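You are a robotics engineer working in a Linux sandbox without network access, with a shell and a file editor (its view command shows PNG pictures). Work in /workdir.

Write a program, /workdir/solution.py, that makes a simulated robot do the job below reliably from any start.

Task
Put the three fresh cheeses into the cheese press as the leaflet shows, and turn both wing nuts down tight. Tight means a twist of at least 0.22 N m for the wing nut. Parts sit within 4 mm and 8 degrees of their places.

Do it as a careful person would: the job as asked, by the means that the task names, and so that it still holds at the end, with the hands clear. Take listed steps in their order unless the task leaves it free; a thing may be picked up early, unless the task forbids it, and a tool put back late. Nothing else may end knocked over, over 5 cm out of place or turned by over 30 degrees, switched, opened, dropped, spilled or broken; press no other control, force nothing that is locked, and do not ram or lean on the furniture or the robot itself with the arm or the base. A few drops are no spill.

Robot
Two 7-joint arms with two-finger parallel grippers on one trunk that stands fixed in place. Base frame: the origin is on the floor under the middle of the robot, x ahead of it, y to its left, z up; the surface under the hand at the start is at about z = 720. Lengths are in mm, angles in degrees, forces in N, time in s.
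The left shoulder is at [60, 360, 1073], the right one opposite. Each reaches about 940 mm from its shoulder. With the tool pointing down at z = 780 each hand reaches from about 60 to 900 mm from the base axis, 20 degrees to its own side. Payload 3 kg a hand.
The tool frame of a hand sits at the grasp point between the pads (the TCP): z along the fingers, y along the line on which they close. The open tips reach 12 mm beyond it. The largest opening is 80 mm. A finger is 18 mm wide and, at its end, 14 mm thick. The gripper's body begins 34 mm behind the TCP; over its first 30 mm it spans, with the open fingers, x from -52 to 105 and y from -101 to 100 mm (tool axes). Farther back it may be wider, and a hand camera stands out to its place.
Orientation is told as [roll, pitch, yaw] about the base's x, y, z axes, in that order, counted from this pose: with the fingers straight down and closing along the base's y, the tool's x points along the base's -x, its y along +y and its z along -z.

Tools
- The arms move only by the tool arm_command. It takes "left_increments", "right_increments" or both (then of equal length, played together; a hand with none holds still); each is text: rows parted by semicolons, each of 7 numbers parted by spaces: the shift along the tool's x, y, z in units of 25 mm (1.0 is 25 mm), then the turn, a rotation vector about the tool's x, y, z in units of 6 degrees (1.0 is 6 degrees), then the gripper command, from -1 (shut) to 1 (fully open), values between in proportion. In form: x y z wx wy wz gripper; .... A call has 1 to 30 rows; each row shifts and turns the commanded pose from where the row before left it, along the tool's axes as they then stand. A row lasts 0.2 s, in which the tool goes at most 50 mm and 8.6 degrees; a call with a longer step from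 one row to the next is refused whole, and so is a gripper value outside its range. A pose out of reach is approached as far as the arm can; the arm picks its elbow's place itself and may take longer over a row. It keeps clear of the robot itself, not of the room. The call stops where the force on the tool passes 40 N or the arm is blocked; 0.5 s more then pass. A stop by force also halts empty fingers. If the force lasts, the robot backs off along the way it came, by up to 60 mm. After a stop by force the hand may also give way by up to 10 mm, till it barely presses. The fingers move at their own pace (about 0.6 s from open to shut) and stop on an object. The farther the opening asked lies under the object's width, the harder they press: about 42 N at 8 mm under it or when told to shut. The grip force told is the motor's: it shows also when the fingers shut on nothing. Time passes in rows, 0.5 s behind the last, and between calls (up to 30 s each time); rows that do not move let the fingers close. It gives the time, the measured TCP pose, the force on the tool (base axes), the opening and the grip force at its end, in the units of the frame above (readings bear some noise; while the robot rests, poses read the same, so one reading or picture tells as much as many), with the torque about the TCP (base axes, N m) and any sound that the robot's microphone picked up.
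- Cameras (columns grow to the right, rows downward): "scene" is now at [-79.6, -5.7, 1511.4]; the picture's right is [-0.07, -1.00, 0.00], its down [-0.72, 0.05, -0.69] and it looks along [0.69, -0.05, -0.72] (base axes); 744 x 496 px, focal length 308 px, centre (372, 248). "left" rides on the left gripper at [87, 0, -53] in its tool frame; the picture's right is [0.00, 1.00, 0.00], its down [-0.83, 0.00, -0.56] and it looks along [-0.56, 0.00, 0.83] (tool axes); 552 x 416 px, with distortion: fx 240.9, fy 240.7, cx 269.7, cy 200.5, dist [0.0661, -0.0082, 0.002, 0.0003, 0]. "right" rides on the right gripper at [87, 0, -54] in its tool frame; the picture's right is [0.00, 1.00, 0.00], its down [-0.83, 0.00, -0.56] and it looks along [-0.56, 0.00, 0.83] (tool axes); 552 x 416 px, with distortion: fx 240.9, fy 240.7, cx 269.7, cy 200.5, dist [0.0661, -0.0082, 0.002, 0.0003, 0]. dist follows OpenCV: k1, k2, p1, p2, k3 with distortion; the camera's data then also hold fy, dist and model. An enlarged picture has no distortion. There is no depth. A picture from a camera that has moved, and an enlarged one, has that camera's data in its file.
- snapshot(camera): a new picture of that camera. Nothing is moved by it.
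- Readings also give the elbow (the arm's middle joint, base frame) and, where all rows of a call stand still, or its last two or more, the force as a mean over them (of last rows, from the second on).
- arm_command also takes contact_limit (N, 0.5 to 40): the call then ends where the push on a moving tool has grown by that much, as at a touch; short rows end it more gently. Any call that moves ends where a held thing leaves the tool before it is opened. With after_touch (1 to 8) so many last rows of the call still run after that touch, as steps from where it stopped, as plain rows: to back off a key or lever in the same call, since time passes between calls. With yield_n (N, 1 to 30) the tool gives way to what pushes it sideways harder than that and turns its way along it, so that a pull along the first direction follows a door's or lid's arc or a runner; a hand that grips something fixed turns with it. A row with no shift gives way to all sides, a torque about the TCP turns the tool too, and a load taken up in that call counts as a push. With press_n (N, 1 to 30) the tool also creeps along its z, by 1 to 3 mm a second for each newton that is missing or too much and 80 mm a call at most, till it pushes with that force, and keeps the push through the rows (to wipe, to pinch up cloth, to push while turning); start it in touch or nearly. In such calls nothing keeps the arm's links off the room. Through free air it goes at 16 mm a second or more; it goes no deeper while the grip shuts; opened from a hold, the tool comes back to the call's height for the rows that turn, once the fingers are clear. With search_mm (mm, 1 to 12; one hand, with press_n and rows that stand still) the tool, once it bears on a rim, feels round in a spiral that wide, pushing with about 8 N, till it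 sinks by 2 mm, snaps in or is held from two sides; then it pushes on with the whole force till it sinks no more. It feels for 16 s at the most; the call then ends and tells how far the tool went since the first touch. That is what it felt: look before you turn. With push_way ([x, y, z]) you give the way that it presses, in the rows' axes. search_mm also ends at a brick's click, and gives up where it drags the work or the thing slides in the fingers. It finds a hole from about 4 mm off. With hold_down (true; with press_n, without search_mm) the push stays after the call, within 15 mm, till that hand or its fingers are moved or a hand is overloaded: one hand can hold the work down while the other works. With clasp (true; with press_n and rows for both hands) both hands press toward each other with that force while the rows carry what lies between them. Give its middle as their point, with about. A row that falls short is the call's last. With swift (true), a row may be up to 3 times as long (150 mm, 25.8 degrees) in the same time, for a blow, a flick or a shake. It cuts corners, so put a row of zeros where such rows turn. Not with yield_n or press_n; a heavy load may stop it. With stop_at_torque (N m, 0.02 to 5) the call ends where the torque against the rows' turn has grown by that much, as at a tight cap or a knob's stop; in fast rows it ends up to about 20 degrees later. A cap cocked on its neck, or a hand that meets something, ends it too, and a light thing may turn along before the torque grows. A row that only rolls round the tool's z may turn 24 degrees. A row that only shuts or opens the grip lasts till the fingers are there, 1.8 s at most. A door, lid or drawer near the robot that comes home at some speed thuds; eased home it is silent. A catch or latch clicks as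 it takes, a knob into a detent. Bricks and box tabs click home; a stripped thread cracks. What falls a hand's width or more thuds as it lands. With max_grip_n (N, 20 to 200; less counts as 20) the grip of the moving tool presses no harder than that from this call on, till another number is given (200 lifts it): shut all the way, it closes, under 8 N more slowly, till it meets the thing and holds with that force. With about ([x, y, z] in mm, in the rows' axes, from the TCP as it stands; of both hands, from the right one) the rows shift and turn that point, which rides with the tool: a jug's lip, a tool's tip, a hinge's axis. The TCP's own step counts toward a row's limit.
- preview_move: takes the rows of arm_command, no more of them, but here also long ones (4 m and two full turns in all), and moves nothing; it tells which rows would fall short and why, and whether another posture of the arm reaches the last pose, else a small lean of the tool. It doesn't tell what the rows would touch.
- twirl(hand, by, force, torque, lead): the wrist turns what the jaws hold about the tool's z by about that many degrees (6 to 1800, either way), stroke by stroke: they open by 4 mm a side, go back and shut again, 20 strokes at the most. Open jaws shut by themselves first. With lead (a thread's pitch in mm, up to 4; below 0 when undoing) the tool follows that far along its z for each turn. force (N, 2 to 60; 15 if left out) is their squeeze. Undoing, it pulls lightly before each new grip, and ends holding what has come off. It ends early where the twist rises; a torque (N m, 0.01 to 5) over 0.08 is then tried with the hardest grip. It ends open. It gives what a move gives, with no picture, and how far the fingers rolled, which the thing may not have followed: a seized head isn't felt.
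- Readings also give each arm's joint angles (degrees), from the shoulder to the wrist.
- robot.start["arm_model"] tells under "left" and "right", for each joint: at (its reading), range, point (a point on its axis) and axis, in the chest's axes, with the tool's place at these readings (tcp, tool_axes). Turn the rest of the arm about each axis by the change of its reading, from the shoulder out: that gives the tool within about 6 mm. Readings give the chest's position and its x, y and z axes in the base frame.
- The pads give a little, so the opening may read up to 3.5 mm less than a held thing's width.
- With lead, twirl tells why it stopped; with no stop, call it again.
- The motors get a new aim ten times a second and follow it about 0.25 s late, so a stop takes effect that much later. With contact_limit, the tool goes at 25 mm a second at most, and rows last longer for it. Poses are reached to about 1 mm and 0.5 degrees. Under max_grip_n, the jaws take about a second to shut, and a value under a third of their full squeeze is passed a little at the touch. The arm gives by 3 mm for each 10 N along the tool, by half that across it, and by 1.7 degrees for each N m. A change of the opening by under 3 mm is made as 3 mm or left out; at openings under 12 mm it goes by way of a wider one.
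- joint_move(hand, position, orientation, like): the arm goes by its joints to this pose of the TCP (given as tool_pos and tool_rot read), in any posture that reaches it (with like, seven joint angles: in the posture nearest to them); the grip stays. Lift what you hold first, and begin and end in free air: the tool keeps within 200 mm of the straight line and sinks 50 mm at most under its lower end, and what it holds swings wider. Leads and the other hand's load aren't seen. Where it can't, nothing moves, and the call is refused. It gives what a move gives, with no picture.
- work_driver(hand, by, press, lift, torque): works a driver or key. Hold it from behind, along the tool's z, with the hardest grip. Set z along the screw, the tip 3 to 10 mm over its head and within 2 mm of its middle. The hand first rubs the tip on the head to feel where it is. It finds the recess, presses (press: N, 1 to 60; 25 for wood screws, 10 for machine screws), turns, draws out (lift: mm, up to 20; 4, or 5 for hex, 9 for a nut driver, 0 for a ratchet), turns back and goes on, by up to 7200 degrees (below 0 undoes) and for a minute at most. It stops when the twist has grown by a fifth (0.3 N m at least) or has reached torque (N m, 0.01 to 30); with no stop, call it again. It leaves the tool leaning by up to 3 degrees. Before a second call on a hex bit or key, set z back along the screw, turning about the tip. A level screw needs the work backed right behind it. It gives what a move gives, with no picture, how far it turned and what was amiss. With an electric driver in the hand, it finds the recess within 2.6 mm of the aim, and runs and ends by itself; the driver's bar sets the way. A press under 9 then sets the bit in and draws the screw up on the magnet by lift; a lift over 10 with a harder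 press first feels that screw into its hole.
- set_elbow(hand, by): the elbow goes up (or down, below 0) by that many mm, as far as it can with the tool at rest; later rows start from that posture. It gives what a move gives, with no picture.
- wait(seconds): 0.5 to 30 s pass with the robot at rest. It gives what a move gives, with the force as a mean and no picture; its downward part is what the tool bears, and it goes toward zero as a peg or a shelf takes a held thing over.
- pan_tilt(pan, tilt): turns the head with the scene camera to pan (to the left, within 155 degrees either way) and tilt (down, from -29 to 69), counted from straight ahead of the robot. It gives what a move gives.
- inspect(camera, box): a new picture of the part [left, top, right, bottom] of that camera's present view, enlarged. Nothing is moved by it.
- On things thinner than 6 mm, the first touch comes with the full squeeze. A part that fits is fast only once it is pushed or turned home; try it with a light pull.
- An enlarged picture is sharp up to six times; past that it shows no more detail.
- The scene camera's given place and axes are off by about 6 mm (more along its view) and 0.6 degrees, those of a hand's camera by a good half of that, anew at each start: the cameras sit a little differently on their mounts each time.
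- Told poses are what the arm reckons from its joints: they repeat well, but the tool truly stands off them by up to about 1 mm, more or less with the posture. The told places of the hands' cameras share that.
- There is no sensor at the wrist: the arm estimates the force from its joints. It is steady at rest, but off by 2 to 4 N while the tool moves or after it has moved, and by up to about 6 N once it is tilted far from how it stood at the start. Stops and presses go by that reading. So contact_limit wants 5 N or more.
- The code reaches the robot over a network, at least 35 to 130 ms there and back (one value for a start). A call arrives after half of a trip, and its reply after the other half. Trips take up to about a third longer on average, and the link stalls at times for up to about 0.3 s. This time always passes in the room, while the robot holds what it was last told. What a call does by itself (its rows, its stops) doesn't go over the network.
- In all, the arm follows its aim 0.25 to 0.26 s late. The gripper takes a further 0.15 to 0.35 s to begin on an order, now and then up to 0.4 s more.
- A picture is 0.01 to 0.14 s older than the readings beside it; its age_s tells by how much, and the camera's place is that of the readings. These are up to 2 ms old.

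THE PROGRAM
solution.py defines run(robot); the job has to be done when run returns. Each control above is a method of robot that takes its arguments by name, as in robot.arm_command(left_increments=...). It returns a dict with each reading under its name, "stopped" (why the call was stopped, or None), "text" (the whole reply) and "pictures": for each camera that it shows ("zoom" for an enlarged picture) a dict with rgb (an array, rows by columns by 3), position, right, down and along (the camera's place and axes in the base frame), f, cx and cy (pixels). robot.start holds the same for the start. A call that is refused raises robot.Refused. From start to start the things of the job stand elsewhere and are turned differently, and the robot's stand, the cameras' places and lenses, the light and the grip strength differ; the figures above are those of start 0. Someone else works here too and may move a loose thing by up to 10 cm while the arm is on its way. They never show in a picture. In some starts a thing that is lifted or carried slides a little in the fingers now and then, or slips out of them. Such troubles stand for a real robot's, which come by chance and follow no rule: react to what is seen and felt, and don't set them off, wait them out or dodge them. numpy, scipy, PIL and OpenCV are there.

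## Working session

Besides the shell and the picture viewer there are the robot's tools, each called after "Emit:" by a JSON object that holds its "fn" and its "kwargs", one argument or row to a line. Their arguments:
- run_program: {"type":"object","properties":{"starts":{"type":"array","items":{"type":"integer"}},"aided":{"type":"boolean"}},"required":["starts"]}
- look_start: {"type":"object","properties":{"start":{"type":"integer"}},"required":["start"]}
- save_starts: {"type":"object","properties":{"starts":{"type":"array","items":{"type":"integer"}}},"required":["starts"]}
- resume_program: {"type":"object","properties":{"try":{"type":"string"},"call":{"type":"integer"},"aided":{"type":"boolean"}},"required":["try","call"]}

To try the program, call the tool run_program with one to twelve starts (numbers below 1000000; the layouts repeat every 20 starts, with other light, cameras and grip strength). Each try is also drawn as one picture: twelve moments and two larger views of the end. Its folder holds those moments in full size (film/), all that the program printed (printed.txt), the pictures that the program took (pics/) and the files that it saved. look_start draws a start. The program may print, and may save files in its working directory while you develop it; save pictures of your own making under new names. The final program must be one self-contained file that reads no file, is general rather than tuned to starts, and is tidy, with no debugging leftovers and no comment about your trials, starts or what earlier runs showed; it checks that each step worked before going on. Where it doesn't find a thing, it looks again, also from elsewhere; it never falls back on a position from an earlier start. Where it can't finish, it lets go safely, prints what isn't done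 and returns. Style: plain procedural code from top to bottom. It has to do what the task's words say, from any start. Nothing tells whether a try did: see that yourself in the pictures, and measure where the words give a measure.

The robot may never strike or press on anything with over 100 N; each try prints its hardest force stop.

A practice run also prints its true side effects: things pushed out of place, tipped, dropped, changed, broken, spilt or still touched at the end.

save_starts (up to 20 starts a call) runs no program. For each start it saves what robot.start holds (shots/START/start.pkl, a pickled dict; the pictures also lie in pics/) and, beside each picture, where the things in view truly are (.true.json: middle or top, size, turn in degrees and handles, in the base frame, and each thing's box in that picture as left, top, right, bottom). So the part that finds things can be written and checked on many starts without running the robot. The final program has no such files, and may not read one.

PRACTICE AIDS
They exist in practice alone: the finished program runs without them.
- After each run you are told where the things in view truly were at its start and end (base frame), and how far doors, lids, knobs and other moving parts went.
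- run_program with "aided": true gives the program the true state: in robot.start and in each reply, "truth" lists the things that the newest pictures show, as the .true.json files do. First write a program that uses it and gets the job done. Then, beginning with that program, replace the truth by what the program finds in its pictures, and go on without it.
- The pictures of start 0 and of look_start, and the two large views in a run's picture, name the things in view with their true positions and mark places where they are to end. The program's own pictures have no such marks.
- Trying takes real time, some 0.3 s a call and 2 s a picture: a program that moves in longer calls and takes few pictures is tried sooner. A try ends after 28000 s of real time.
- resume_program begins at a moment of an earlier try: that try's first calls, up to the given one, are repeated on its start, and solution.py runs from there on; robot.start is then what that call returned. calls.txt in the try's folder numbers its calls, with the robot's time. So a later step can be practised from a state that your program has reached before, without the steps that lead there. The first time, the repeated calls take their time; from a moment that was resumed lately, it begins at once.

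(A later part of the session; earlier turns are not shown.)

```bash
cd /workdir; cat src/p1_geometry.py src/p2_shapes.py src/p3_motion.py
```

```text
"""Fills the cheese press as its leaflet shows and turns both wing nuts down tight.

Poses are 4 x 4 matrices in the base frame; lengths are in mm and angles in degrees.
Every thing is found by fitting the edges of its shape to the cameras' pictures.
"""
from functools import lru_cache, partial
from itertools import product
from types import SimpleNamespace

import cv2
import numpy as np
from numpy.linalg import inv, norm
from scipy.spatial.transform import Rotation

X, Y, Z = np.eye(3)
DOWN = np.diag([-1.0, 1.0, -1.0, 1.0])
HANDS = ("left", "right")
SIDE = {"left": 1, "right": -1}
OTHER = {"left": "right", "right": "left"}

world = SimpleNamespace()


class Trouble(Exception):
    """A step did not work out."""


# ---------------------------------------------------------------- poses

def unit(vector):
    return vector / np.maximum(norm(vector, axis=-1, keepdims=True), 1e-9)


def shift(offset):
    pose = np.eye(4)
    pose[:3, 3] = offset
    return pose


def turn(vector):
    """The rotation about a vector by as many degrees as it is long."""
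    pose = np.eye(4)
    pose[:3, :3] = cv2.Rodrigues(np.radians(vector))[0]
    return pose


def turn_about(point, vector):
    return shift(point) @ turn(vector) @ shift(-point)


def turn_of(pose):
    return Rotation.from_matrix(pose[:3, :3]).as_rotvec(degrees=True)


def turn_between(start, end):
    """The shortest rotation vector that takes one direction to another."""
    (a, b, c), (x, y, z) = start, end
    axis = np.array([b * z - c * y, c * x - a * z, a * y - b * x])
    sine = np.sqrt(axis @ axis)
    return axis * (np.degrees(np.arctan2(sine, start @ end)) / max(sine, 1e-9))


def apply(pose, points):
    return np.asarray(points, float) @ pose[:3, :3].T + pose[:3, 3]


def heading(vector):
    return np.degrees(np.arctan2(vector[1], vector[0]))


def bearing(degrees):
    return turn(degrees * Z)[:3, 0]


def wrap(degrees, period=360):
    return (degrees + period / 2) % period - period / 2


def lean(pose):
    """How far the pose's z axis is off the upright."""
    return np.degrees(np.arctan2(np.hypot(pose[0, 2], pose[1, 2]), pose[2, 2]))


# ---------------------------------------------------------------- shapes
# A shape's origin is the middle of its foot. Its edges are rows of a point and a direction,
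# as seen from an eye; its gap tells how far points lie outside it.

RECESSES = (-78.0, 0.0, 78.0)
RODS = (-128.0, 128.0)
RECESS_FLOOR, BED_TOP, BEAM_SEAT, NUT_SEAT, ROD_TOP = 26.0, 32.0, 112.0, 130.0, 144.0
MOULD_FLOOR = 4.0
SEAT = {"mould": RECESS_FLOOR, "cheese": 30.0, "follower": 70.0}
HEIGHT = {"mould": 62.0, "cheese": 40.0, "follower": 42.0, "beam": 18.0, "nut": 22.0,
          "bed": BED_TOP, "rods": ROD_TOP, "board": 10.0, "leaflet": 265.0}
RADIUS = {"mould": 43.0, "cheese": 33.0, "follower": 34.0, "beam": 150.0, "nut": 24.0,
          "bed": 185.0, "board": 440.0, "leaflet": 270.0}
GIRTH = {"mould": 30.0, "cheese": 25.5, "follower": 26.0, "nut": 9.5}
WING = np.array([(8.6, 2.7), (17, 5), (21, 14), (19, 22), (12.2, 22), (7.2, 11)])
WING_HALF = 1.8
BOARD_BOXES = np.array([[-112, -425, -20, 112, 425, 10], [-100, -415, 0, -10, -161, 12],
                        [-100, -90, 0, -44, -80, 22], [-100, 80, 0, -44, 90, 22],
                        [52, -283, 0, 58, -277, 20], [52, -373, 0, 58, -367, 20]], float).reshape(-1, 2, 3)
FINGER_EDGES = np.array([
    [8.95, 9.45, 9.5, 9.16, 9.45, -5.55], [8.74, 14.51, 8.88, 9.15, 14.43, -6.0],
    [8.71, 8.03, -6.19, -9.17, 8.05, -6.17], [9.44, 7.86, -6.24, 10.22, 17.63, -22.44],
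    [-8.92, 7.95, -6.03, -9.52, 16.2, -21.02], [9.19, 15.61, -6.04, 10.58, 24.0, -20.81],
    [8.54, 2.01, 9.62, 8.68, 12.5, 9.78], [8.74, 1.0, -5.55, 8.73, 7.0, -5.57],
    [-9.01, 2.01, -5.49, -9.07, 7.0, -5.6]]).reshape(-1, 2, 3)
FINGER_BOXES = np.array([[-6, 0, 9, 6, 14, 12], [-9, 0, -6, 9, 14, 9], [-10, 4, -14, 10, 20, -6],
                         [-11, 10, -34, 11, 27, -14]], float).reshape(-1, 2, 3)
BODY_BOXES = np.array([[-19, -101, -110, 19, 101, -34], [-52, -17, -81, -19, 17, -44],
                       [75, -15, -83, 109, 15, -50], [19, -8, -100, 80, 8, -68],
                       [-42, -42, -260, 42, 42, -110]], float).reshape(-1, 2, 3)
FOREARM_BOXES = np.array([[-40, 0, -42, 45, 122, 42], [-160, 0, -42, -45, 95, 42]], float).reshape(-1, 2, 3)


def ring(radius, z, y=0.0, spacing=3.5):
    angle = np.linspace(0, 2 * np.pi, max(12, int(2 * np.pi * radius / spacing)), endpoint=False)
    cos, sin, zero = np.cos(angle), np.sin(angle), 0 * angle
    return np.c_[radius * cos, y + radius * sin, z + zero, -sin, cos, zero]


def line(start, end, spacing=3.5):
    start, along = np.array(start, float), np.subtract(end, start)
    count = max(2, int(norm(along) / spacing))
    share = (np.arange(count)[:, None] + 0.8) / (count + 0.6)
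    return np.c_[start + share * along, np.tile(unit(along), (count, 1))]


def flanks(eye, radius, low, high, y=0.0, spacing=3.5):
    """The two outlines of an upright cylinder."""
    sight = eye[:2] - (0, y)
    half = np.arccos(min(1.0, radius / max(norm(sight), 1e-6)))
    feet = [(radius * np.cos(a), y + radius * np.sin(a))
            for a in np.arctan2(sight[1], sight[0]) + np.array([half, -half])]
    return np.vstack([line((*foot, low), (*foot, high), spacing) for foot in feet])


def outline(corners, spacing):
    return np.vstack([line(a, b, spacing) for a, b in zip(corners, np.roll(corners, -1, axis=0))])


def block_edges(half_x, half_y, height, long_spacing, short_spacing):
    corners = np.array([(1, 1, 0), (-1, 1, 0), (-1, -1, 0), (1, -1, 0)]) * (half_x, half_y, 0)
    edges = [line(corners[i - 1] + z * Z, corners[i] + z * Z, short_spacing if i % 2 else long_spacing)
             for i in range(4) for z in (0, height)]
    return np.vstack(edges + [line(corner, corner + height * Z) for corner in corners])


@lru_cache(maxsize=None)
def fixed_edges(kind):
    if kind == "mould":
        edges = [ring(30, 62), ring(26.6, 62), ring(26.6, MOULD_FLOOR), ring(30, 3)]
    elif kind == "cheese":
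        edges = [ring(22.5, 40), ring(25.5, 36), ring(25.5, 4), ring(22.5, 0)]
    elif kind == "follower":
        edges = [ring(26, 10), ring(26, 3), ring(12, 10), ring(12, 41, spacing=2), ring(11, 42)]
    elif kind == "beam":
        edges = [block_edges(16, 148, 18, 10, 2.5)] + [ring(4.9, z, y, 1.1) for y in RODS for z in (0, 18)]
    elif kind == "rods":
        edges = [ring(radius, z, y, 0.8) for y in RODS for radius, z in ((2.9, ROD_TOP), (4, ROD_TOP - 1.3))]
    elif kind == "bed":
        edges = [block_edges(48, 148, BED_TOP, 4, 4)] + [ring(31, BED_TOP, y) for y in RECESSES]
    elif kind == "nut":
        edges = [ring(radius, z, spacing=2) for radius in (9, 4.3) for z in (0, 11)]
        edges += [outline([(side * x, face * WING_HALF, z) for x, z in WING], 2)
                  for side in (1, -1) for face in (1, -1)]
    elif kind == "board":
        edges = [outline([(112, 425, 10), (-112, 425, 10), (-112, -425, 10), (112, -425, 10)], 8)]
    else:
        foot, up = np.array([-96.0, 0, 0]), np.array([138.0, 0, 265]) / 300
        edges = [line(foot + h * up - 200 * Y, foot + h * up + 200 * Y, 10) for h in (0, 10, 141, 273, 300)]
        edges += [line(foot + y * Y, foot + y * Y + 273 * up, 10) for y in (-210, -100, 0, 100, 210)]
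    return np.vstack(edges)


def shape_edges(kind, eye):
    edges = [fixed_edges(kind)]
    if kind == "mould":
        edges += [flanks(eye, 30, 3, 62)]
    elif kind == "cheese":
        edges += [flanks(eye, 25.5, 4, 36)]
    elif kind == "follower":
        edges += [flanks(eye, 12, 10, 41, spacing=2.5), flanks(eye, 26, 3, 10)]
    elif kind == "nut":
        edges += [flanks(eye, 9, 0, 11, spacing=1.5)]
    elif kind == "bed":
        edges += [flanks(eye, 4, BED_TOP + 10, ROD_TOP - 2, y) for y in RODS]
    elif kind == "rods":
        edges += [flanks(eye, 4, ROD_TOP - 40, ROD_TOP - 1.3, y, 2) for y in RODS]
    return np.vstack(edges)


def box_gap(points, low, high):
    x, y, z = (np.maximum(low[i] - points[..., i], points[..., i] - high[i]) for i in range(3))
    outside = np.sqrt(np.maximum(x, 0) ** 2 + np.maximum(y, 0) ** 2 + np.maximum(z, 0) ** 2)
    return outside + np.minimum(np.maximum(np.maximum(x, y), z), 0)


def round_gap(points, heights, radii, y=0.0):
    z = points[..., 2]
    out = np.hypot(points[..., 0], points[..., 1] - y) - np.interp(z, heights, radii)
    up = np.maximum(heights[0] - z, z - heights[-1])
    return np.hypot(np.maximum(out, 0), np.maximum(up, 0)) + np.minimum(np.maximum(out, up), 0)


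def shape_gap(kind, points):
    if kind == "mould":
        return np.maximum(round_gap(points, (0, 3, 62), (28, 30, 30)),
                          -round_gap(points, (MOULD_FLOOR, 99), (26.6, 26.6)))
    if kind == "cheese":
        return round_gap(points, (0, 4, 36, 40), (22.5, 25.5, 25.5, 22.5))
    if kind == "follower":
        return np.minimum(round_gap(points, (0, 3, 10), (24, 26, 26)),
                          round_gap(points, (5, 41, 42), (12, 12, 11)))
    if kind == "board":
        return np.min([box_gap(points, *box) for box in BOARD_BOXES], axis=0)
    half = np.abs(points * (1, 1, 0)) + points * Z
    if kind == "beam":
        return np.maximum(box_gap(half, (-16, -148, 0), (16, 148, 18)),
                          -round_gap(half, (-9, 27), (4.9, 4.9), RODS[1]))
    if kind == "bed":
        gap = box_gap(half, (-48, -148, 0), (48, 148, BED_TOP))
        for y in RECESSES[1:]:
            gap = np.maximum(gap, -round_gap(half, (RECESS_FLOOR, 60), (31, 31), y))
        return np.minimum(gap, shape_gap("rods", points))
    if kind == "rods":
        return round_gap(half, (0, ROD_TOP - 1.3, ROD_TOP), (4, 4, 2.9), RODS[1])
    if kind == "nut":
        sides = unit(np.roll(WING, -1, axis=0) - WING) @ [[0, -1], [1, 0]]
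        wing = (half[..., ::2] @ sides.T - (sides * WING).sum(1)).max(-1)
        hub = np.maximum(round_gap(half, (0, 11), (9, 9)), -round_gap(half, (-9, 20), (4.3, 4.3)))
        return np.minimum(hub, np.maximum(wing, half[..., 1] - WING_HALF))
    face = (points - (-96, 0, 0)) @ unit(np.array([-265.0, 0, 138]))
    return np.maximum(face, box_gap(points, (-96, -210, 0), (96, 210, 265)))


@lru_cache(maxsize=None)
def inner_points(kind):
    """Points spread through the inside of a shape."""
    edges = fixed_edges(kind)[:, :3]
    points = np.random.default_rng(0).uniform(edges.min(0), edges.max(0), (8000, 3))
    if kind == "nut":
        points[::2, 1] /= 9
    return points[shape_gap(kind, points) < -0.7][:150]


def finger_boxes(width):
    boxes = FINGER_BOXES + (0, width / 2, 0)
    return np.concatenate([boxes, np.sort(boxes * (1, -1, 1), axis=1)])


def finger_edges(width):
    return np.vstack([line(*(ends + width / 2 * Y) * (1, side, 1), 1.5)
                      for ends in FINGER_EDGES for side in (1, -1)])


def box_skin(boxes, spacing):
    """Points that cover the faces of boxes."""
    skins = []
    for low, high in boxes:
        ticks = [np.linspace(a, b, int(np.ceil((b - a) / spacing)) + 1) for a, b in zip(low, high)]
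        grid = np.stack(np.meshgrid(*ticks), axis=-1).reshape(-1, 3)
        skins.append(grid[(np.isclose(grid, low) | np.isclose(grid, high)).any(1)])
    return np.vstack(skins)


@lru_cache(maxsize=None)
def hand_skin(width):
    """Points on the fingers, and points on the rest of the hand."""
    fingers = finger_boxes(width)
    tips = fingers[:, 0, 2] >= -6
    return (np.vstack([box_skin(fingers[tips], 4), box_skin(fingers[~tips], 9)]),
            np.vstack([box_skin(BODY_BOXES[:-1], 10), box_skin(BODY_BOXES[-1:], 25)]))


FOREARM_SKIN = box_skin(FOREARM_BOXES, 20)


def make_thing(kind, pose):
    return SimpleNamespace(kind=kind, pose=pose, placed=False, hand=None, grasp=None)


def middle(kind, pose):
    return apply(pose, HEIGHT[kind] / 2 * Z)


def gap_to(thing, points):
    return shape_gap(thing.kind, apply(inv(thing.pose), points))


def things_of(kind, placed=None):
    return [thing for thing in world.things if thing.kind == kind and placed in (None, thing.placed)]


def the(kind):
    return things_of(kind)[0]


def lose(thing, why):
    """Forgets where a thing is, so that it is looked for anew."""
    world.things = [other for other in world.things if other is not thing]
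    world.lost_at = middle(thing.kind, thing.pose)
    raise Trouble(why)


# ---------------------------------------------------------------- arms

SHOULDER = {hand: np.array([60.0, 360.0 * SIDE[hand], 1073.0]) for hand in HANDS}
UPPER_ARM, FOREARM, LONGEST_STRETCH, STEEPEST = 327.0, 393.0, 712.0, 62.0
WRIST_MIDDLE, WRIST_TRAVEL = 45.0, 164.0
RESTING_JOINTS = [-21, -30, 0, 150, 0, 60, -21]


def command(name, **arguments):
    """Calls the robot and keeps its newest readings."""
    try:
        reply = getattr(world.robot, name)(**arguments)
    except world.robot.Refused as refusal:
        raise Trouble(f"the robot refused {name}: {refusal}")
    if "left_tool_pos" in reply:
        world.reading = reply
        for thing in world.things:
            if thing.hand and (squeezing(thing.hand) or reply["stopped"]):
                thing.pose = tool(thing.hand) @ thing.grasp
    return reply


def tool(hand):
    pose = shift(world.reading[hand + "_tool_pos"])
    pose[:3, :3] = Rotation.from_euler("xyz", world.reading[hand + "_tool_rot"], degrees=True).as_matrix()
    return pose @ DOWN


def opening(hand):
    return world.reading[hand + "_gripper_width"]


def squeezing(hand):
    return world.reading[hand + "_finger_force"] > 0.8 and opening(hand) > 2


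def load_of(hand):
    return next((thing for thing in world.things if thing.hand == hand), None)


def nearer_hand(point):
    return min(HANDS, key=lambda hand: norm(point - SHOULDER[hand]))


def attitude(hand, pose):
    """The tool's swing from straight down, its yaw, and the wrist's roll from the middle of its travel."""
    swing = turn_between(-Z, pose[:3, 2])
    easy = heading(pose[:3, 3] - SHOULDER[hand]) - SIDE[hand] * WRIST_MIDDLE
    roll = wrap(heading(-(turn(-swing) @ pose)[:3, 0]) - easy)
    return swing, easy + roll, roll


def wrist(hand, pose):
    """Where the wrist's middle lies for a pose of the tool."""
    back = apply(pose, -207 * Z)
    inward = apply(turn(turn_between(-Z, pose[:3, 2])), unit((SHOULDER[hand] - back) * (1, 1, 0)))
    return back + 88 * inward


def stretch(hand, pose):
    return norm(wrist(hand, pose) - SHOULDER[hand])


def forearm_skin(hand, pose):
    """Points over the table on the end of the forearm, which bulges toward the robot's middle."""
    reach = wrist(hand, pose) - SHOULDER[hand]
    left = unit(np.cross(Z, reach))
    bend = np.degrees(np.arccos(min(1, (reach @ reach + FOREARM ** 2 - UPPER_ARM ** 2) / (2 * FOREARM * norm(reach)))))
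    along = apply(turn((bend + 12) * left), unit(reach))
    axis = unit(np.cross(along, pose[:3, 2]))
    axis *= np.sign(axis @ left)
    centre = apply(pose, -207 * Z) + 88 * np.cross(axis, pose[:3, 2])
    points = centre + FOREARM_SKIN @ np.array([along, -SIDE[hand] * axis, np.cross(along, axis)])
    return points[apply(inv(world.middle), points)[:, 0] > -225]


def glide(hand, start, end, step=40.0, angle=8.0):
    """Poses along a straight line, eased at both ends, that keep the wrist within its travel."""
    (swing, yaw, _), (last_swing, last_yaw, _) = attitude(hand, start), attitude(hand, end)
    way = end[:3, 3] - start[:3, 3]
    count = int(np.ceil(max(norm(way) / step, (norm(last_swing - swing) + abs(last_yaw - yaw)) / angle)))
    weights = np.r_[0.5, np.ones(count - 1), 0.5] if count > 2 else np.ones(max(count, 1))
    return [shift(start[:3, 3] + share * way) @ turn(swing + share * (last_swing - swing))
            @ turn((yaw + share * (last_yaw - yaw)) * Z) @ DOWN
            for share in np.cumsum(weights) / weights.sum()]


def rows_along(hand, poses):
    grip = world.jaws[hand] / 40 - 1
    steps = [inv(a) @ b for a, b in zip(poses, poses[1:])]
    rows = [(*step[:3, 3] / 25, *turn_of(step) / 6, grip) for step in steps]
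    return {hand + "_increments": ";".join(" ".join(f"{value:.4f}" for value in row) for row in rows)}


def follow(hand, path, **options):
    """Plays a list of poses; returns why the arm stopped early, or None."""
    poses = [tool(hand)] + path
    for first in range(0, len(path), 30):
        stopped = command("arm_command", **rows_along(hand, poses[first:first + 31]), **options)["stopped"]
        if stopped:
            return stopped
    return None


def move(hand, goal, step=40.0, **options):
    return follow(hand, glide(hand, tool(hand), goal, step), **options)


def settle(hand, goal, within=0.35):
    """Steps up to a pose until the arm reads as standing on it."""
    for _ in range(4):
        error = inv(tool(hand)) @ goal
        if norm(error[:3, 3]) < within and norm(turn_of(error)) < 0.6 * within:
            break
        move(hand, goal, 10)


def in_reach(hand, goals):
    """Asks the robot whether the arm can pass through these poses."""
    poses = [tool(hand)]
    for goal in goals:
        poses += glide(hand, poses[-1], goal, 400, 50)
    poses = poses if len(poses) <= 31 else poses[:1] + poses[:0:-2][::-1]
    try:
        return "fall short" not in command("preview_move", **rows_along(hand, poses))["text"]
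    except Trouble:
        return False


def set_jaws(hand, width, force=200):
    world.jaws[hand] = width
    command("arm_command", **rows_along(hand, [np.eye(4)] * 4), max_grip_n=force)


# ---------------------------------------------------------------- room for the hand

def gaps_around(points, ignore=()):
    """The least gap from some points to the table and to each thing near them; there is no room under the beam."""
    gaps = [points[:, 2].min() - world.table]
    for thing in world.things:
        if thing.hand is None and not any(thing is other for other in ignore):
            near = norm(points - middle(thing.kind, thing.pose), axis=1) < RADIUS[thing.kind] + 40
            near &= points[:, 2] < world.table + {"board": 50, "leaflet": 305}.get(thing.kind, 200)
            if thing.kind == "beam" and thing.placed:
                gaps.append(box_gap(apply(inv(thing.pose), points), (-16, -148, -BEAM_SEAT), (16, 148, 18)).min())
            elif near.any():
                gaps.append(gap_to(thing, points[near]).min())
    return np.array(gaps)


def pose_cost(hand, pose, width, ignore=(), finger_room=0.4):
    """How awkward a pose is for a hand: infinite where it is out of reach or would touch something."""
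    swing = 180 - lean(pose)
    if swing > STEEPEST:
        return np.inf
    fingers, body = (apply(pose, skin) for skin in hand_skin(round(width)))
    if min(fingers[:, 2].min() - finger_room, body[:, 2].min() - 4) < world.table:
        return np.inf
    roll = attitude(hand, pose)[2]
    spare_reach, spare_roll = LONGEST_STRETCH - stretch(hand, pose), WRIST_TRAVEL - 12 - abs(roll)
    if spare_reach < 0 or spare_roll < 0:
        return np.inf
    body = np.vstack([body, forearm_skin(hand, pose)]) if swing > 5 else body
    finger_gaps, body_gaps = gaps_around(fingers, ignore), gaps_around(body)
    if finger_gaps.min() < finger_room or body_gaps.min() < 4:
        return np.inf
    low = body[body[:, 2] < world.table + 220]
    beyond = np.max(np.abs(apply(inv(world.middle), low)[:, :2] - (-100, 0)) - (230, 560), initial=0)
    return (np.exp(-finger_gaps / 3).sum() + 4 * np.exp(-body_gaps / 7).sum() + beyond / 40
            + np.exp(-spare_reach / 12) + np.exp(-spare_roll / 20) + abs(roll) / 600 + (swing / 50) ** 2)


def free_room(hand, pose, ignore=()):
    """The least gap between the hand, with what it holds, and the things around."""
    points = list(hand_skin(round(opening(hand))))
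    load = load_of(hand)
    if load:
        points.append(apply(load.grasp, fixed_edges(load.kind)[:, :3]))
    return gaps_around(np.vstack([apply(pose, np.vstack(points)), forearm_skin(hand, pose)]), ignore).min()


def route(hand, goal):
    """The corners of the lowest level way to a pose that passes over everything."""
    start = tool(hand)
    wanted = min(14, free_room(hand, start) - 1, free_room(hand, goal) - 1)
    lowest = max(start[2, 3], goal[2, 3], world.table + 105 * (norm((goal - start)[:2, 3]) > 30))
    for height in np.arange(lowest, max(lowest + 1, world.table + 320), 15):
        corners = [shift((height - pose[2, 3]) * Z) @ pose for pose in (start, goal)]
        if all(free_room(hand, pose) >= wanted for pose in glide(hand, *corners, 20, 10)):
            break
    return corners + [goal]


def height_for(hand, pose, room):
    """The least height at which the hand, turned as in a pose, has this much room."""
    height = world.table + 20
    while height < world.table + 320:
        lacking = room - free_room(hand, shift((height - pose[2, 3]) * Z) @ pose)
        if lacking <= 0:
            break
        height += max(lacking, 4)
    return height


def skim(hand, corners):
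    """Poses through some corners, each as low as the things on the way allow."""
    poses = corners[:1] + [pose for leg in zip(corners, corners[1:]) for pose in glide(hand, *leg, 18, 5)]
    steps = np.arange(len(poses))
    rooms = np.minimum(free_room(hand, poses[0]) + 4 * steps, free_room(hand, poses[-1]) + 4 * steps[::-1])
    heights = np.array([height_for(hand, pose, min(room - 1, 14)) for pose, room in zip(poses, rooms)])
    heights[[0, -1]] = np.maximum(heights[[0, -1]], (poses[0][2, 3], poses[-1][2, 3]))
    heights = (heights[:, None] - 25 * np.abs(steps[:, None] - steps).clip(1) + 25).max(0)
    return [shift((height - pose[2, 3]) * Z) @ pose for pose, height in zip(poses, heights)]


def low_route(hand, goal):
    """The corners of a way that carries a load low, straight on or by a lane in front of the press."""
    start = tool(hand)
    ways = [skim(hand, [start, goal])]
    for lane in (-50, -90) if norm((goal - start)[:2, 3]) > 60 else ():
        first, last = (shift(min(0, lane - apply(inv(world.middle), pose[:3, 3])[0]) * world.middle[:3, 0]) @ pose
                       for pose in (start, goal))
        ways += [skim(hand, [start, last, goal]), skim(hand, [start, first, last, goal])]
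    return min(ways, key=lambda way: sum((pose[2, 3] - world.table - 20) ** 2 for pose in way)) + [goal]


def check_load(hand):
    load = load_of(hand)
    if load and not squeezing(hand):
        lose(load, f"the {load.kind} has slipped out of the {hand} hand")


def go_towards(hand, goal):
    """Takes the hand through free air towards a pose; returns whether it has arrived."""
    path = [tool(hand)]
    for corner in (low_route if load_of(hand) else route)(hand, goal):
        if not np.allclose(corner, path[-1], atol=1e-3):
            path += glide(hand, path[-1], corner, 34 if load_of(hand) else 40)
    stopped = follow(hand, path[1:])
    check_load(hand)
    if stopped:
        move(hand, shift(30 * Z) @ tool(hand))
    error = inv(tool(hand)) @ goal
    return norm(error[:3, 3]) < 5 and norm(turn_of(error)) < 3


def travel(hand, goal):
    if not (go_towards(hand, goal) or go_towards(hand, goal)):
        raise Trouble(f"the {hand} hand does not get to its place")


def park(hand):
    """Takes the hand out of the way, and undoes the twist that the arm gathers as it works."""
    goal = shift((430, 500 * SIDE[hand], 1020)) @ DOWN
    if norm((goal - tool(hand))[:3, 3]) > 15:
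        go_towards(hand, goal) or go_towards(hand, goal)
        if np.abs(np.subtract(world.reading[hand + "_joint angles"], RESTING_JOINTS)).max() > 20:
            move(hand, shift(max(0, (goal - tool(hand))[2, 3]) * Z) @ tool(hand))
            command("joint_move", hand=hand, position=goal[:3, 3].tolist(), orientation=[0, 0, 0], like=RESTING_JOINTS)
```

```bash
cd /workdir; cat src/p4_vision.py src/p5_find.py
```

```text
# ---------------------------------------------------------------- pictures

FINE, COARSE = (3, 2.5, 2, 1.5, 1.2, 1, 0.8, 0.8), (8, 6, 5, 4, 3, 3)


def told_pose(picture):
    pose = shift(picture["position"])
    pose[:3, :3] = Rotation.from_matrix(np.array([picture[axis] for axis in ("right", "down", "along")]).T).as_matrix()
    return pose


def make_view(picture, pose):
    light = np.sqrt(picture["rgb"].astype(np.float32) + 2)
    light *= 10 / np.median(light)
    smooth = cv2.GaussianBlur(light, (0, 0), 1.2)
    slopes = [cv2.Sobel(smooth, cv2.CV_32F, *axis, scale=1 / 8) for axis in ((1, 0), (0, 1))]
    return SimpleNamespace(pose=pose, eye=pose[:3, 3], f=picture["f"], rgb=picture["rgb"], light=light, slopes=slopes,
                           centre=np.array([picture["cx"], picture["cy"]]) - 0.5,
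                           size=np.array(light.shape[1::-1]), hands=[], maps={})


def picture_of(camera, point, radius):
    """An enlarged picture of what lies within a radius of a point."""
    lens = world.lens[camera]
    carrier = tool(camera) if camera in HANDS else np.eye(4)
    local = apply(inv(carrier @ world.mount[camera]), point)
    slope = local[:2] / max(local[2], 1)
    square, (k1, k2) = slope @ slope, lens.get("dist", (0, 0))[:2]
    pixel = np.array([lens["cx"], lens["cy"]]) + lens["f"] * slope * (1 + k1 * square + k2 * square ** 2)
    size = lens["size"]
    half = size * np.clip(lens["f"] * radius * np.sqrt(1 + square) / max(local[2], 1) / size[1], 1 / 14, 0.5)
    pixel = np.clip(pixel, half, size - half)
    box = [int(round(value)) for value in (*pixel - half, *pixel + half)]
    picture = command("inspect", camera=camera, box=box)["pictures"]["zoom"]
    view = make_view(picture, told_pose(picture) @ world.correction[camera])
    view.hands = [(inv(tool(hand)), opening(hand)) for hand in HANDS]
    return view


def project(view, points):
    local = (points - view.eye) @ view.pose[:3, :3]
    return local[..., :2] / np.maximum(local[..., 2:], 1) * view.f + view.centre


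def on_level(view, pixel, height):
    """The point at a height that shows at a pixel."""
    sight = view.pose[:3, :3] @ np.append((pixel - view.centre) / view.f, 1)
    return view.eye + sight * (height - view.eye[2]) / sight[2]


def in_picture(view, pixels, margin=3):
    return ((pixels > margin) & (pixels < view.size - margin)).all(-1)


def sample(image, pixels):
    pixels = pixels.astype(np.float32)
    return cv2.remap(image, pixels[..., 0], pixels[..., 1], cv2.INTER_LINEAR, borderMode=cv2.BORDER_REPLICATE)


def facing_edges(kind, pose, view):
    """The edges of a shape that the shape itself does not hide, in its own frame."""
    eye = apply(inv(pose), view.eye)
    edges = shape_edges(kind, eye)
    steps = np.r_[0.4, 0.8, 1.5:12:1.5, 12:(30 if kind == "nut" else 70):2.5]
    rays = edges[:, None, :3] + unit(eye - edges[:, None, :3]) * steps[:, None]
    return edges[shape_gap(kind, rays).min(1) > -0.1]


def unhidden(points, view, ignore=()):
    """Which points neither a known thing nor a hand hides."""
    rays = points[:, None] + unit(view.eye - points[:, None]) * np.r_[1:30:2, 30:110:4, 110:200:8][:, None]
    short = norm(rays - points[:, None], axis=-1) < norm(view.eye - points, axis=-1)[:, None] - 35
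    hidden = np.zeros(rays.shape[:2], bool)
    for thing in world.things:
        if thing.kind != "board" and not any(thing is other for other in ignore):
            near = norm(rays - middle(thing.kind, thing.pose), axis=-1) < RADIUS[thing.kind] + 2
            hidden[near] |= gap_to(thing, rays[near]) < 0.6
    for frame, width in view.hands:
        local = apply(frame, rays)
        near = short & (box_gap(local, (-55, -105, -260), (112, 105, 14)) < 0)
        if near.any():
            boxes = (*finger_boxes(width), *BODY_BOXES)
            hidden[near] |= np.min([box_gap(local[near], *box) for box in boxes], axis=0) < 1
    return ~hidden.any(1)


def seen_edges(kind, pose, view, ignore=()):
    edges = facing_edges(kind, pose, view)
    edges = edges[in_picture(view, project(view, apply(pose, edges[:, :3])))]
    return edges[unhidden(apply(pose, edges[:, :3]), view, ignore)]


def edge_offsets(view, pixels, normals, span):
    """How many pixels along its normal the best edge lies from each pixel, and how clear it is."""
    steps = np.arange(-span - 1, span + 2.0)
    spots = pixels[:, None] + normals[:, None] * steps[:, None]
    dx, dy = (sample(slope, spots) for slope in view.slopes)
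    nx, ny = normals[:, None, None, 0], normals[:, None, None, 1]
    power = np.sqrt(np.maximum(((dx * nx + dy * ny) ** 2 - 2 * (dx * ny - dy * nx) ** 2).sum(-1), 0))
    peaks = (power[:, 1:-1] >= power[:, :-2]) & (power[:, 1:-1] > power[:, 2:])
    merit = peaks * np.sqrt(power[:, 1:-1]) * np.exp(-1.5 * (steps[1:-1] / span) ** 2)
    peak = merit.argmax(1) + 1
    before, top, after = (power[np.arange(len(peak)), peak + i] for i in (-1, 0, 1))
    offsets = steps[peak] + np.clip(0.5 * (before - after) / np.minimum(before - 2 * top + after, -1e-6), -0.5, 0.5)
    return offsets, (merit.max(1) > 0) * (top > 0.05) * top / (top + 0.1)


def edge_errors(view, pose, edges, span):
    """For each edge point: its miss in mm, how that changes as the point moves, and its weight."""
    points = apply(pose, edges[:, :3])
    pixels = project(view, points)
    along = unit(project(view, points + 0.1 * edges[:, 3:] @ pose[:3, :3].T) - pixels)
    normals = along @ [[0, 1], [-1, 0]]
    rates = np.stack([((project(view, points + 0.1 * axis) - pixels) * normals).sum(1) * 10 for axis in (X, Y, Z)], 1)
    scale = np.maximum(norm(rates, axis=1), 1e-6)
    offsets, weights = edge_offsets(view, pixels, normals, max(2, int(round(span * np.median(scale)))))
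    return points, offsets / scale, rates / scale[:, None], weights


def fit_edges(edges_for, pose, pivot, views, spread, spans, axes=np.eye(4)):
    """Moves a pose until its edges lie on those of the pictures.

    spread tells how far the pose may be off: shifts along the axes, then turns about them at the pivot.
    Returns the pose and the share of its edges that the pictures bear out.
    """
    start, change, frame = pose, np.zeros(6), np.kron(np.eye(2), axes[:3, :3])
    stiffness = frame @ np.diag(0.1 / np.square(spread)) @ frame.T
    for index, span in enumerate(spans):
        if index % 3 == 0:
            edges = [edges_for(pose, view) for view in views]
        parts = [edge_errors(view, pose, seen, span) for view, seen in zip(views, edges) if len(seen) > 5]
        if not parts:
            return start, 0.0
        points, misses, rates, weights = (np.concatenate(part) for part in zip(*parts))
        rates = np.c_[rates, np.radians(np.cross(points - pivot - change[:3], rates))]
        step = np.zeros(6)
        for _ in range(6):
            trust = weights ** 2 / (1 + ((misses - rates @ step) / (span / 4)) ** 2)
            step = np.linalg.solve(rates.T @ (rates * trust[:, None]) + stiffness,
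                                   rates.T @ (trust * misses) - stiffness @ change)
        pose = shift(step[:3]) @ turn_about(pivot + change[:3], step[3:]) @ pose
        change += step
    agreed = np.minimum(1.6 * weights, 1) * np.exp(-((misses - rates @ step) / (0.6 * spans[-1])) ** 2)
    return pose, agreed.sum() / (len(agreed) + 10)


def best(fits):
    """Of several (pose, score), the one with the highest score."""
    return max(fits, key=lambda fit: fit[1], default=(np.eye(4), 0.0))


def level(slide_by, turn_by):
    """The spread of a thing that stands level at a known height."""
    return slide_by, slide_by, 0.001, 0.001, 0.001, turn_by


def refine(kind, pose, views, spread=(4, 4, 4, 10, 10, 10), ignore=(), spans=FINE, axes=np.eye(4)):
    return fit_edges(lambda at, view: seen_edges(kind, at, view, ignore), pose, middle(kind, pose),
                     views, spread, spans, axes)


def edge_maps(view, shrink):
    """Where a shrunk picture has edges, in each of twelve directions, and where it has small brassy patches."""
    if shrink not in view.maps:
        small = cv2.resize(view.light, None, fx=1 / shrink, fy=1 / shrink, interpolation=cv2.INTER_AREA)
        small = cv2.GaussianBlur(small, (0, 0), 0.8)
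        dx, dy = (cv2.Sobel(small, cv2.CV_32F, *axis, scale=1 / 8) for axis in ((1, 0), (0, 1)))
        xx, xy, yy = (cv2.GaussianBlur((a * b).sum(-1), (0, 0), 1.0) for a, b in ((dx, dx), (dx, dy), (dy, dy)))
        maps = []
        for angle in np.arange(12) * np.pi / 12:
            across = (xx + yy) / 2 - (xx - yy) / 2 * np.cos(2 * angle) - xy * np.sin(2 * angle)
            power = np.sqrt(np.maximum(across - 5 * (xx + yy - across), 0))
            power = (power / (power + 0.15)).astype(np.float32)
            power = cv2.dilate(power, np.ones((3, 3), np.uint8)) / 2 + power / 2
            maps.append(power - 0.7 * cv2.GaussianBlur(power, (0, 0), 6))
        warmth = cv2.GaussianBlur(2 * np.log(small[..., 0] / small[..., 2]), (0, 0), 0.8)
        patch = cv2.morphologyEx(warmth, cv2.MORPH_TOPHAT, cv2.getStructuringElement(cv2.MORPH_ELLIPSE, (27, 27)))
        view.maps[shrink] = np.array(maps + [np.minimum(patch / 0.3, 1) * (warmth > 0.65)], np.float32)
    return view.maps[shrink]


def slide(kind, poses, view, reach, grain=1.0):
    """Slides the edges of each pose over the picture; returns (match, pose) with the best first."""
    centre = middle(kind, poses[0])
    scale = view.f / max(apply(inv(view.pose), centre)[2], 1)
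    shrink = max(1.0, round(2 * scale * grain) / 2)
    square = centre + reach * np.array([X + Y, X - Y, Y - X, -X - Y])
    half = np.ceil(np.ptp(project(view, square), axis=0) / 2 / shrink).astype(int).clip(1, 150)
    maps = np.pad(edge_maps(view, shrink), ((0, 0), (2 * half[1],) * 2, (2 * half[0],) * 2))
    windows = np.lib.stride_tricks.sliding_window_view(maps, 2 * half[::-1] + 1, axis=(1, 2))

    def response(layers, pixels):
        spots = np.round((pixels + 0.5) / shrink - 0.5).astype(int) + half
        inside = ((spots >= 0) & (spots < windows.shape[2:0:-1])).all(1)
        return windows[layers[inside], spots[inside, 1], spots[inside, 0]].sum(0) / (len(pixels) + 10)

    matches = []
    for pose in poses:
        edges = facing_edges(kind, pose, view)
        edges = edges[::len(edges) // 90 + 1]
        pixels = project(view, apply(pose, edges[:, :3]))
        along = project(view, apply(pose, edges[:, :3] + 0.1 * edges[:, 3:])) - pixels
        total = response(np.round(np.arctan2(along[:, 1], along[:, 0]) * 12 / np.pi).astype(int) % 12, pixels)
        if kind == "nut":
            pixels = project(view, apply(pose, inner_points(kind)[::2]))
            total = 0.6 * total + 0.35 * response(np.full(len(pixels), 12), pixels)
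        peak = np.array(np.unravel_index(total.argmax(), total.shape))[::-1] - half
        centre = middle(kind, pose)
        found = on_level(view, project(view, centre) + peak * shrink, centre[2])
        matches.append((total.max(), shift(found - centre) @ pose))
    return sorted(matches, key=lambda match: -match[0])


def calibrate(hand):
    """Finds how the hand's camera truly sits, from the edges of the fingers."""
    views = []
    for width, spots in ((80, ((50, 34), (-50, 34))), (45, ((0, 48),)), (10, ((0, 30),))):
        set_jaws(hand, width)
        for y, radius in spots:
            view = picture_of(hand, apply(tool(hand), (0, y, -8)), radius)
            view.pose = world.mount[hand]
            view.eye, view.edges = view.pose[:3, 3], finger_edges(opening(hand))
            views.append(view)

    def edges_for(pose, view):
        return view.edges[in_picture(view, project(view, apply(pose, view.edges[:, :3])))]

    fits = [fit_edges(edges_for, shift(start), views[0].eye, views, (4, 4, 4, 0.25, 0.25, 0.25),
                      (3, 3, 2, 1.5, 1, 0.7, 0.5, 0.5, 0.4))
            for start in (0 * X, *(3 * np.array(corner) for corner in product((1, -1), repeat=3)))]
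    pose, score = best(fits)
    world.correction[hand] = inv(world.mount[hand]) @ inv(pose) @ world.mount[hand]
    return score


def look(hand, point, radius, distance, direction=Z):
    """Brings the hand's camera to look at a point from about a direction, and takes the picture."""
    sight = apply(turn(-22 * Y), Z)
    inward = unit((SHOULDER[hand] - point) * (1, 1, 0))
    _, yaw_now, _ = attitude(hand, tool(hand))
    options = []
    for pull, farther in product((0, 0.25, 0.5, 0.9), (0, 50)):
        way = unit(unit(direction) + pull * inward)
        for yaw in range(0, 360, 20):
            pose = turn(yaw * Z) @ DOWN
            pose = turn(turn_between(apply(pose, sight), -way)) @ pose
            pose = shift(point + (distance + farther) * way) @ pose @ shift(-world.mount[hand][:3, 3])
            swing, yaw, _ = attitude(hand, pose)
            options.append((3 * pull + farther / 50 + abs(yaw - yaw_now) / 300, pose, norm(swing)))
    ranked = []
    for cost, pose, swing in sorted(options, key=lambda option: option[0] + (option[2] / 50) ** 2):
        if len(ranked) < 12:
            cost += pose_cost(hand, pose, opening(hand), finger_room=20)
            ranked += [(cost, pose)] * bool(np.isfinite(cost))
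    for _, pose in sorted(ranked, key=lambda option: option[0]):
        if in_reach(hand, route(hand, pose)):
            travel(hand, pose)
            return picture_of(hand, point, radius)
    raise Trouble(f"the {hand} hand finds no place to look from")


def begin(robot):
    world.robot, world.reading, world.things = robot, robot.start, []
    world.jaws = {hand: 80.0 for hand in HANDS}
    world.table = 720.0
    world.middle = shift((770, 0, world.table))
    world.lost_at = world.middle[:3, 3]
    world.lens, world.mount, world.correction = {}, {}, {}
    for camera in (*HANDS, "scene"):
        picture = command("snapshot", camera=camera)["pictures"][camera]
        world.lens[camera] = dict(picture, rgb=None, size=np.array(picture["rgb"].shape[1::-1]))
        world.mount[camera] = inv(tool(camera) if camera in HANDS else np.eye(4)) @ told_pose(picture)
        world.correction[camera] = np.eye(4)


# ---------------------------------------------------------------- finding things

PARTS = {"mould": 3, "cheese": 3, "follower": 3, "nut": 2}
BLUE_TO_RED = {"mould": (0.84, 1.8), "cheese": (0.62, 1.2), "follower": (0.3, 0.76), "nut": (0.1, 0.56)}


@lru_cache(maxsize=None)
def stances(kind, fallen=False):
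    """The ways in which a thing may rest, with its middle over the origin."""
    if kind == "nut":
        rests = ((180, 0), (65, 0), (90, 45), (90, -45)) if fallen else ((90, 0), (90, 20), (90, -20), (125, 0), (0, 0))
        turns = [turn(yaw * Z) @ turn(tip * X) @ turn(roll * Z) for yaw in range(0, 360, 15) for tip, roll in rests]
    elif kind in ("bed", "board", "leaflet"):
        turns = [turn(yaw * Z) for yaw in np.arange(-20, 21, 2.0)]
    elif kind == "beam":
        turns = [turn(yaw * Z) for yaw in np.arange(-90, 90, 1.5) if fallen == (abs(yaw) > 16)]
    elif fallen:
        tips = {"mould": (90,), "cheese": (90,), "follower": (115,)}[kind]
        turns = [turn(tip * bearing(yaw)) for tip in tips for yaw in range(0, 360, 15)] + [turn(180 * X)]
    else:
        turns = [np.eye(4)] + [turn(tip * bearing(yaw)) for tip, step in ((11, 45), (21, 30))
                               for yaw in range(0, 360, step)]
    foot = {"bed": 10, "beam": 22, "board": 0, "leaflet": 0, "nut": 3}.get(kind, 6)
    return [shift((foot + HEIGHT[kind] / 2) * Z) @ rotation @ shift(-HEIGHT[kind] / 2 * Z) for rotation in turns]


def right_colour(kind, pose, view):
    """Whether the picture is as blue, relative to red, as the part should be."""
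    colours = sample(view.rgb, project(view, apply(pose, inner_points(kind)))[None])[0] + 1.0
    least, most = BLUE_TO_RED.get(kind, (0, np.inf))
    return least < np.median(colours[:, 2] / colours[:, 0]) < most


def scan(kind, poses, view, centre, extent, cell=50.0, grain=1.0, floor=0.0):
    """The best matches of a shape's poses over a stretch of the table, one for each place."""
    matches = []
    for offset in product(*(np.arange(-np.ceil(half / cell - 0.5), half / cell + 0.5) * cell for half in extent)):
        spot = shift((*centre[:2] + offset, world.table + floor))
        if in_picture(view, project(view, middle(kind, spot @ poses[0])), -10):
            matches += slide(kind, [spot @ pose for pose in poses], view, 0.55 * cell, grain)[:1]
    distinct = []
    for match in sorted(matches, key=lambda match: -match[0]):
        if all(norm(middle(kind, match[1]) - middle(kind, other[1])) > 12 for other in distinct):
            distinct.append(match)
    return distinct


def best_fit(kind, poses, views, reach, spread=(4, 4, 4, 8, 8, 8), ignore=(), tries=4, grain=1.0):
    """Of the poses that match the first view best within reach, the one that all views bear out best."""
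    fits = []
    for _, pose in slide(kind, poses, views[0], reach, grain)[:tries]:
        if len(views) > 1:
            pose, _ = refine(kind, pose, views[:1], spread, ignore, (3, 2, 1.5))
        pose, score = refine(kind, pose, views, spread, ignore)
        upturned = kind in ("mould", "follower") and lean(pose) > 135
        fits.append((pose, score * right_colour(kind, pose, views[0]) * (1 - 0.25 * upturned)))
    return best(fits)


def resting_at(kind, point, fallen=False, floor=0.0):
    turns = stances(kind) + stances(kind, True) * fallen
    return [shift((*point[:2], world.table + floor)) @ stance for stance in turns]


def sightings(kind, views, half, fallen, floor=0.0):
    """Places around the first view's spot where a part of this kind may lie, as (merit, pose)."""
    view, found = views[0], []
    rough = stances(kind)[::5 if kind == "nut" else 1] + stances(kind, True)[::4 if kind == "nut" else 2] * fallen
    for match, pose in scan(kind, rough, view, view.spot, (half, half), floor=floor)[:10]:
        if match > 0.2 and right_colour(kind, pose, view) and not taken(kind, pose):
            pose, score = best_fit(kind, resting_at(kind, middle(kind, pose), fallen, floor), views, 14, tries=3)
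            whole = len(seen_edges(kind, pose, view)) / len(facing_edges(kind, pose, view))
            found.append((match + score * np.sqrt(whole), pose))
    return found


def taken(kind, pose):
    """Whether a known part already stands there, or the place lies behind the leaflet's foot."""
    centre = middle(kind, pose)
    rivals = [thing for thing in world.things if thing.kind == kind or thing.kind in PARTS and not thing.placed]
    return (any(norm(middle(rival.kind, rival.pose) - centre) < 0.6 * (RADIUS[kind] + RADIUS[rival.kind]) for rival in rivals)
            or any(gap_to(thing, centre) < 8 for thing in things_of("leaflet")))


def search(kind, view, centre, extent, tries=2):
    """The best fit of a long thing anywhere in a stretch of the table."""
    matches = scan(kind, stances(kind), view, np.array(centre), extent, 80, 1.4)[:tries]
    return best(refine(kind, pose, [view], level(10, 3), spans=COARSE) for _, pose in matches)


def overviews():
    """Pictures of the middle of the table: from the head, then from each hand."""
    centre = np.array([720.0, 0, world.table + 40])
    yield picture_of("scene", centre, 330)
    for hand in HANDS:
        yield look(hand, centre, 330, 420, np.array([-0.6, 0.3 * SIDE[hand], 1]))
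        park(hand)


def bed_views(bed):
    views = []
    for hand in HANDS:
        side = SIDE[hand]
        park(OTHER[hand])
        views.append(look(hand, apply(bed, (-55, 60 * side, 30)), 130, 300, np.array([-0.3, 0.2 * side, 1])))
        views.append(look(hand, apply(bed, (0, 80 * side, 70)), 95, 260, np.array([-0.7, 0.5 * side, 1])))
    return views


def fit_bed(rough, views, reach):
    ignore = things_of("bed")
    pose = slide("bed", [rough @ turn(yaw * Z) for yaw in range(-6, 7)], views[0], reach)[0][1]
    return refine("bed", pose, views, level(4, 2), ignore)


def find_press():
    """Finds the bed, the beam, the board under them and the leaflet behind them."""
    for overview in overviews():
        rough, score = search("bed", overview, (770, 0), (140, 220))
        if score > 0.35:
            views = bed_views(rough)
            bed, score = fit_bed(rough, views, 40)
            if score > 0.2:
                break
    else:
        raise Trouble("the bed of the press is not in sight")
    world.things = [make_thing("bed", bed)]
    aim = turn_about(overview.eye, turn_between(unit(bed[:3, 3] - overview.eye), unit(rough[:3, 3] - overview.eye)))
    seen, _ = fit_edges(lambda at, view: facing_edges("bed", at, view), aim @ bed, overview.eye, [overview],
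                        (4, 4, 4, 0.6, 0.6, 0.6), COARSE)
    overview.pose = bed @ inv(seen) @ overview.pose
    overview.eye = overview.pose[:3, 3]
    beam, _ = search("beam", overview, apply(bed, -120 * X), (100, 100))
    beam, score = refine("beam", beam, views[::2], level(4, 2))
    if score < 0.2:
        raise Trouble("the beam is not in sight")
    world.middle = shift((0, 0, world.table - beam[2, 3])) @ beam @ shift(72 * X)
    world.things += [make_thing("beam", beam), make_thing("board", world.middle)]
    for hand in HANDS:
        park(hand)
    behind = picture_of("scene", np.array([950.0, -150, world.table + 130]), 330)
    leaflet, score = search("leaflet", behind, (1030, -150), (120, 280), 3)
    if score < 0.35:
        leaflet = shift((0, 0, world.table - bed[2, 3])) @ bed @ shift(190 * X)
    world.things.append(make_thing("leaflet", leaflet))


def find_bed_again():
    """Measures the bed anew; what sits in it has gone along."""
    bed = the("bed")
    pose, score = fit_bed(bed.pose, bed_views(bed.pose), 30)
    if score < 0.2:
        rough, _ = search("bed", picture_of("scene", bed.pose[:3, 3], 330), bed.pose[:2, 3], (120, 120))
        pose, score = fit_bed(rough, bed_views(rough), 40)
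    if score < 0.2:
        raise Trouble("the bed of the press is not in sight")
    move_bed(pose)


def find_beam(point):
    """Looks from both sides for the beam, however it lies around a point, and then closely at its ends."""
    spot, views = np.array([*point[:2], world.table + 30]), []
    for hand in HANDS:
        park(OTHER[hand])
        views.append(look(hand, spot, 260, 380, np.array([-0.4, 0.3 * SIDE[hand], 1])))
    poses = stances("beam") + stances("beam", True)[::2]
    rough, _ = best(refine("beam", pose, views, (10, 10, 10, 3, 0.1, 3), spans=COARSE, axes=pose)
                    for view, floor in product(views, (-16, 30, 95))
                    for _, pose in scan("beam", poses, view, spot, (100, 100), 70, 1.4, floor)[:5])
    views = [view for y in RODS for view in look_twice(apply(rough, (0, 0.85 * y, 9)), 65, 210)]
    flat = [shift((*rough[:2, 3], world.table + floor)) @ turn(heading(rough[:3, 0]) * Z) for floor in (0, 10, 22)]
    askew, score = best(refine("beam", shift(up * Z) @ rough @ turn(tip * X), views, (4, 4, 4, 3, 4, 2), axes=rough)
                        for up, tip in product((0, -6, 6), (0, 3, -3)))
    pose, score = best([(askew, score - 0.06)] + [refine("beam", start, views, level(4, 2)) for start in flat])
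    if score < 0.38:
        raise Trouble("the beam is not in sight")
    world.things.append(make_thing("beam", respin("beam", pose, pose)))
    return score


def move_bed(pose):
    change = pose @ inv(the("bed").pose)
    for thing in world.things:
        if thing.placed or thing.kind == "bed":
            thing.pose = change @ thing.pose


def missing():
    return [kind for kind in PARTS if len(things_of(kind)) < PARTS[kind]]


def take_stock(views, fallen, least):
    """Adds the missing parts that these pictures show."""
    for kind in missing():
        found = [sighting for view in views for sighting in sightings(kind, [view], 125, fallen)]
        for merit, pose in sorted(found, key=lambda sighting: -sighting[0]):
            if merit > least and kind in missing() and not taken(kind, pose):
                world.things.append(make_thing(kind, respin(kind, pose, pose)))


def tile(spot):
    hand = nearer_hand(spot)
    park(OTHER[hand])
    view = look(hand, spot, 135, 320)
    view.spot = spot
    return view


def survey():
    """Looks over the board and the table around it until all parts are found."""
    spots = [(-90, 440), (90, 440), (90, 230), (-90, 230), (-120, 0), (-90, -230), (90, -230), (90, -440), (-90, -440)]
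    views = [tile(apply(world.middle, (x, y, 25))) for x, y in spots]
    board = the("board")
    board.pose, _ = refine("board", board.pose, views, level(4, 1))
    take_stock(views, False, 0.72)
    take_stock(views, True, 0.62)


def find_on_press(kind, point):
    """Looks from two sides for a part that may have dropped into a seat, or onto the press at any height."""
    spot = np.array([*point[:2], world.table + 80])
    views, found = look_twice(spot, 115, 280), []
    for y in RECESSES if kind in SEAT else ():
        pose = the("bed").pose @ shift((0, y, SEAT[kind]))
        if not taken(kind, pose):
            pose, score = refine(kind, pose, views, (2, 2, 2, 4, 4, 4))
            found.append((0.35 + score, pose))
    for pair, floor in product((views, views[::-1]), range(35, 156, 20)):
        pair[0].spot = spot
        found += sightings(kind, pair, 75, True, floor)
    merit, pose = max(found, key=lambda sighting: sighting[0], default=(0, None))
    if merit > 0.8:
        world.things.append(make_thing(kind, respin(kind, pose, pose)))
    return merit


def over_bed(point, margin=0):
    return (np.abs(apply(inv(the("bed").pose), point)[:2]) < (48 + margin, 148 + margin)).all()


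def find_again(kind, point):
    """Looks for a missing part around the place where it was, and then everywhere."""
    spot, bed = np.array([*point[:2], world.table + 25]), the("bed").pose
    if over_bed(spot, 15):
        find_on_press(kind, apply(bed, np.clip(apply(inv(bed), spot)[1], -100, 100) * Y))
    for offset in (0 * X, -90 * X + 90 * Y, -90 * X - 90 * Y, 90 * X):
        if kind in missing():
            take_stock([tile(spot + offset)], True, 0.66)
    if kind in missing():
        survey()
    for y in (-80, 80):
        if kind in missing():
            find_on_press(kind, apply(bed, y * Y))


def respin(kind, pose, like):
    """Of the poses in which a shape looks the same, the one nearest to another pose."""
    if kind in ("cheese", "beam") and pose[:3, 2] @ (Z - 0.5 * X + 0.2 * like[:3, 2]) < 0:
        pose = pose @ turn_about(HEIGHT[kind] / 2 * Z, 180 * X)
    spin = heading((inv(pose) @ like)[:3, 0])
    return pose @ turn((180 * round(spin / 180) if kind in ("beam", "nut") else spin) * Z)


def examine(thing, views):
    """Measures from close by how a loose part lies."""
    kind, centre = thing.kind, middle(thing.kind, thing.pose)
    known = kind == "beam" or kind == "nut" and len(views) == 1
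    spread = (2, 2, 0.1, 0.5, 0.5, 2) if known else (4, 4, 4, 8, 8, 8)
    pose, score = refine(kind, thing.pose, views, spread, [thing])
    if not known and (score < 0.6 or len(views) > 1):
        floor = centre[2] - middle(kind, stances(kind)[0])[2] - world.table
        poses = resting_at(kind, centre, True, floor * (floor > 20))
        pose, score = best([(pose, score), best_fit(kind, poses, views, 20, spread, [thing], 8)])
    if score < 0.45:
        lose(thing, f"a {kind} is not where it was")
    thing.pose = respin(kind, pose, thing.pose)
    return score


def look_twice(point, radius, distance):
    """Two pictures of a point from either side, by the nearer hand."""
    hand = nearer_hand(point)
    park(OTHER[hand])
    inward = heading(SHOULDER[hand] - point)
    return [look(hand, point, radius, distance, Z + 0.65 * bearing(inward + side)) for side in (50, -50)]


def study(thing):
    radius = RADIUS[thing.kind]
    examine(thing, look_twice(middle(thing.kind, thing.pose), radius + 14, radius + 136))
```

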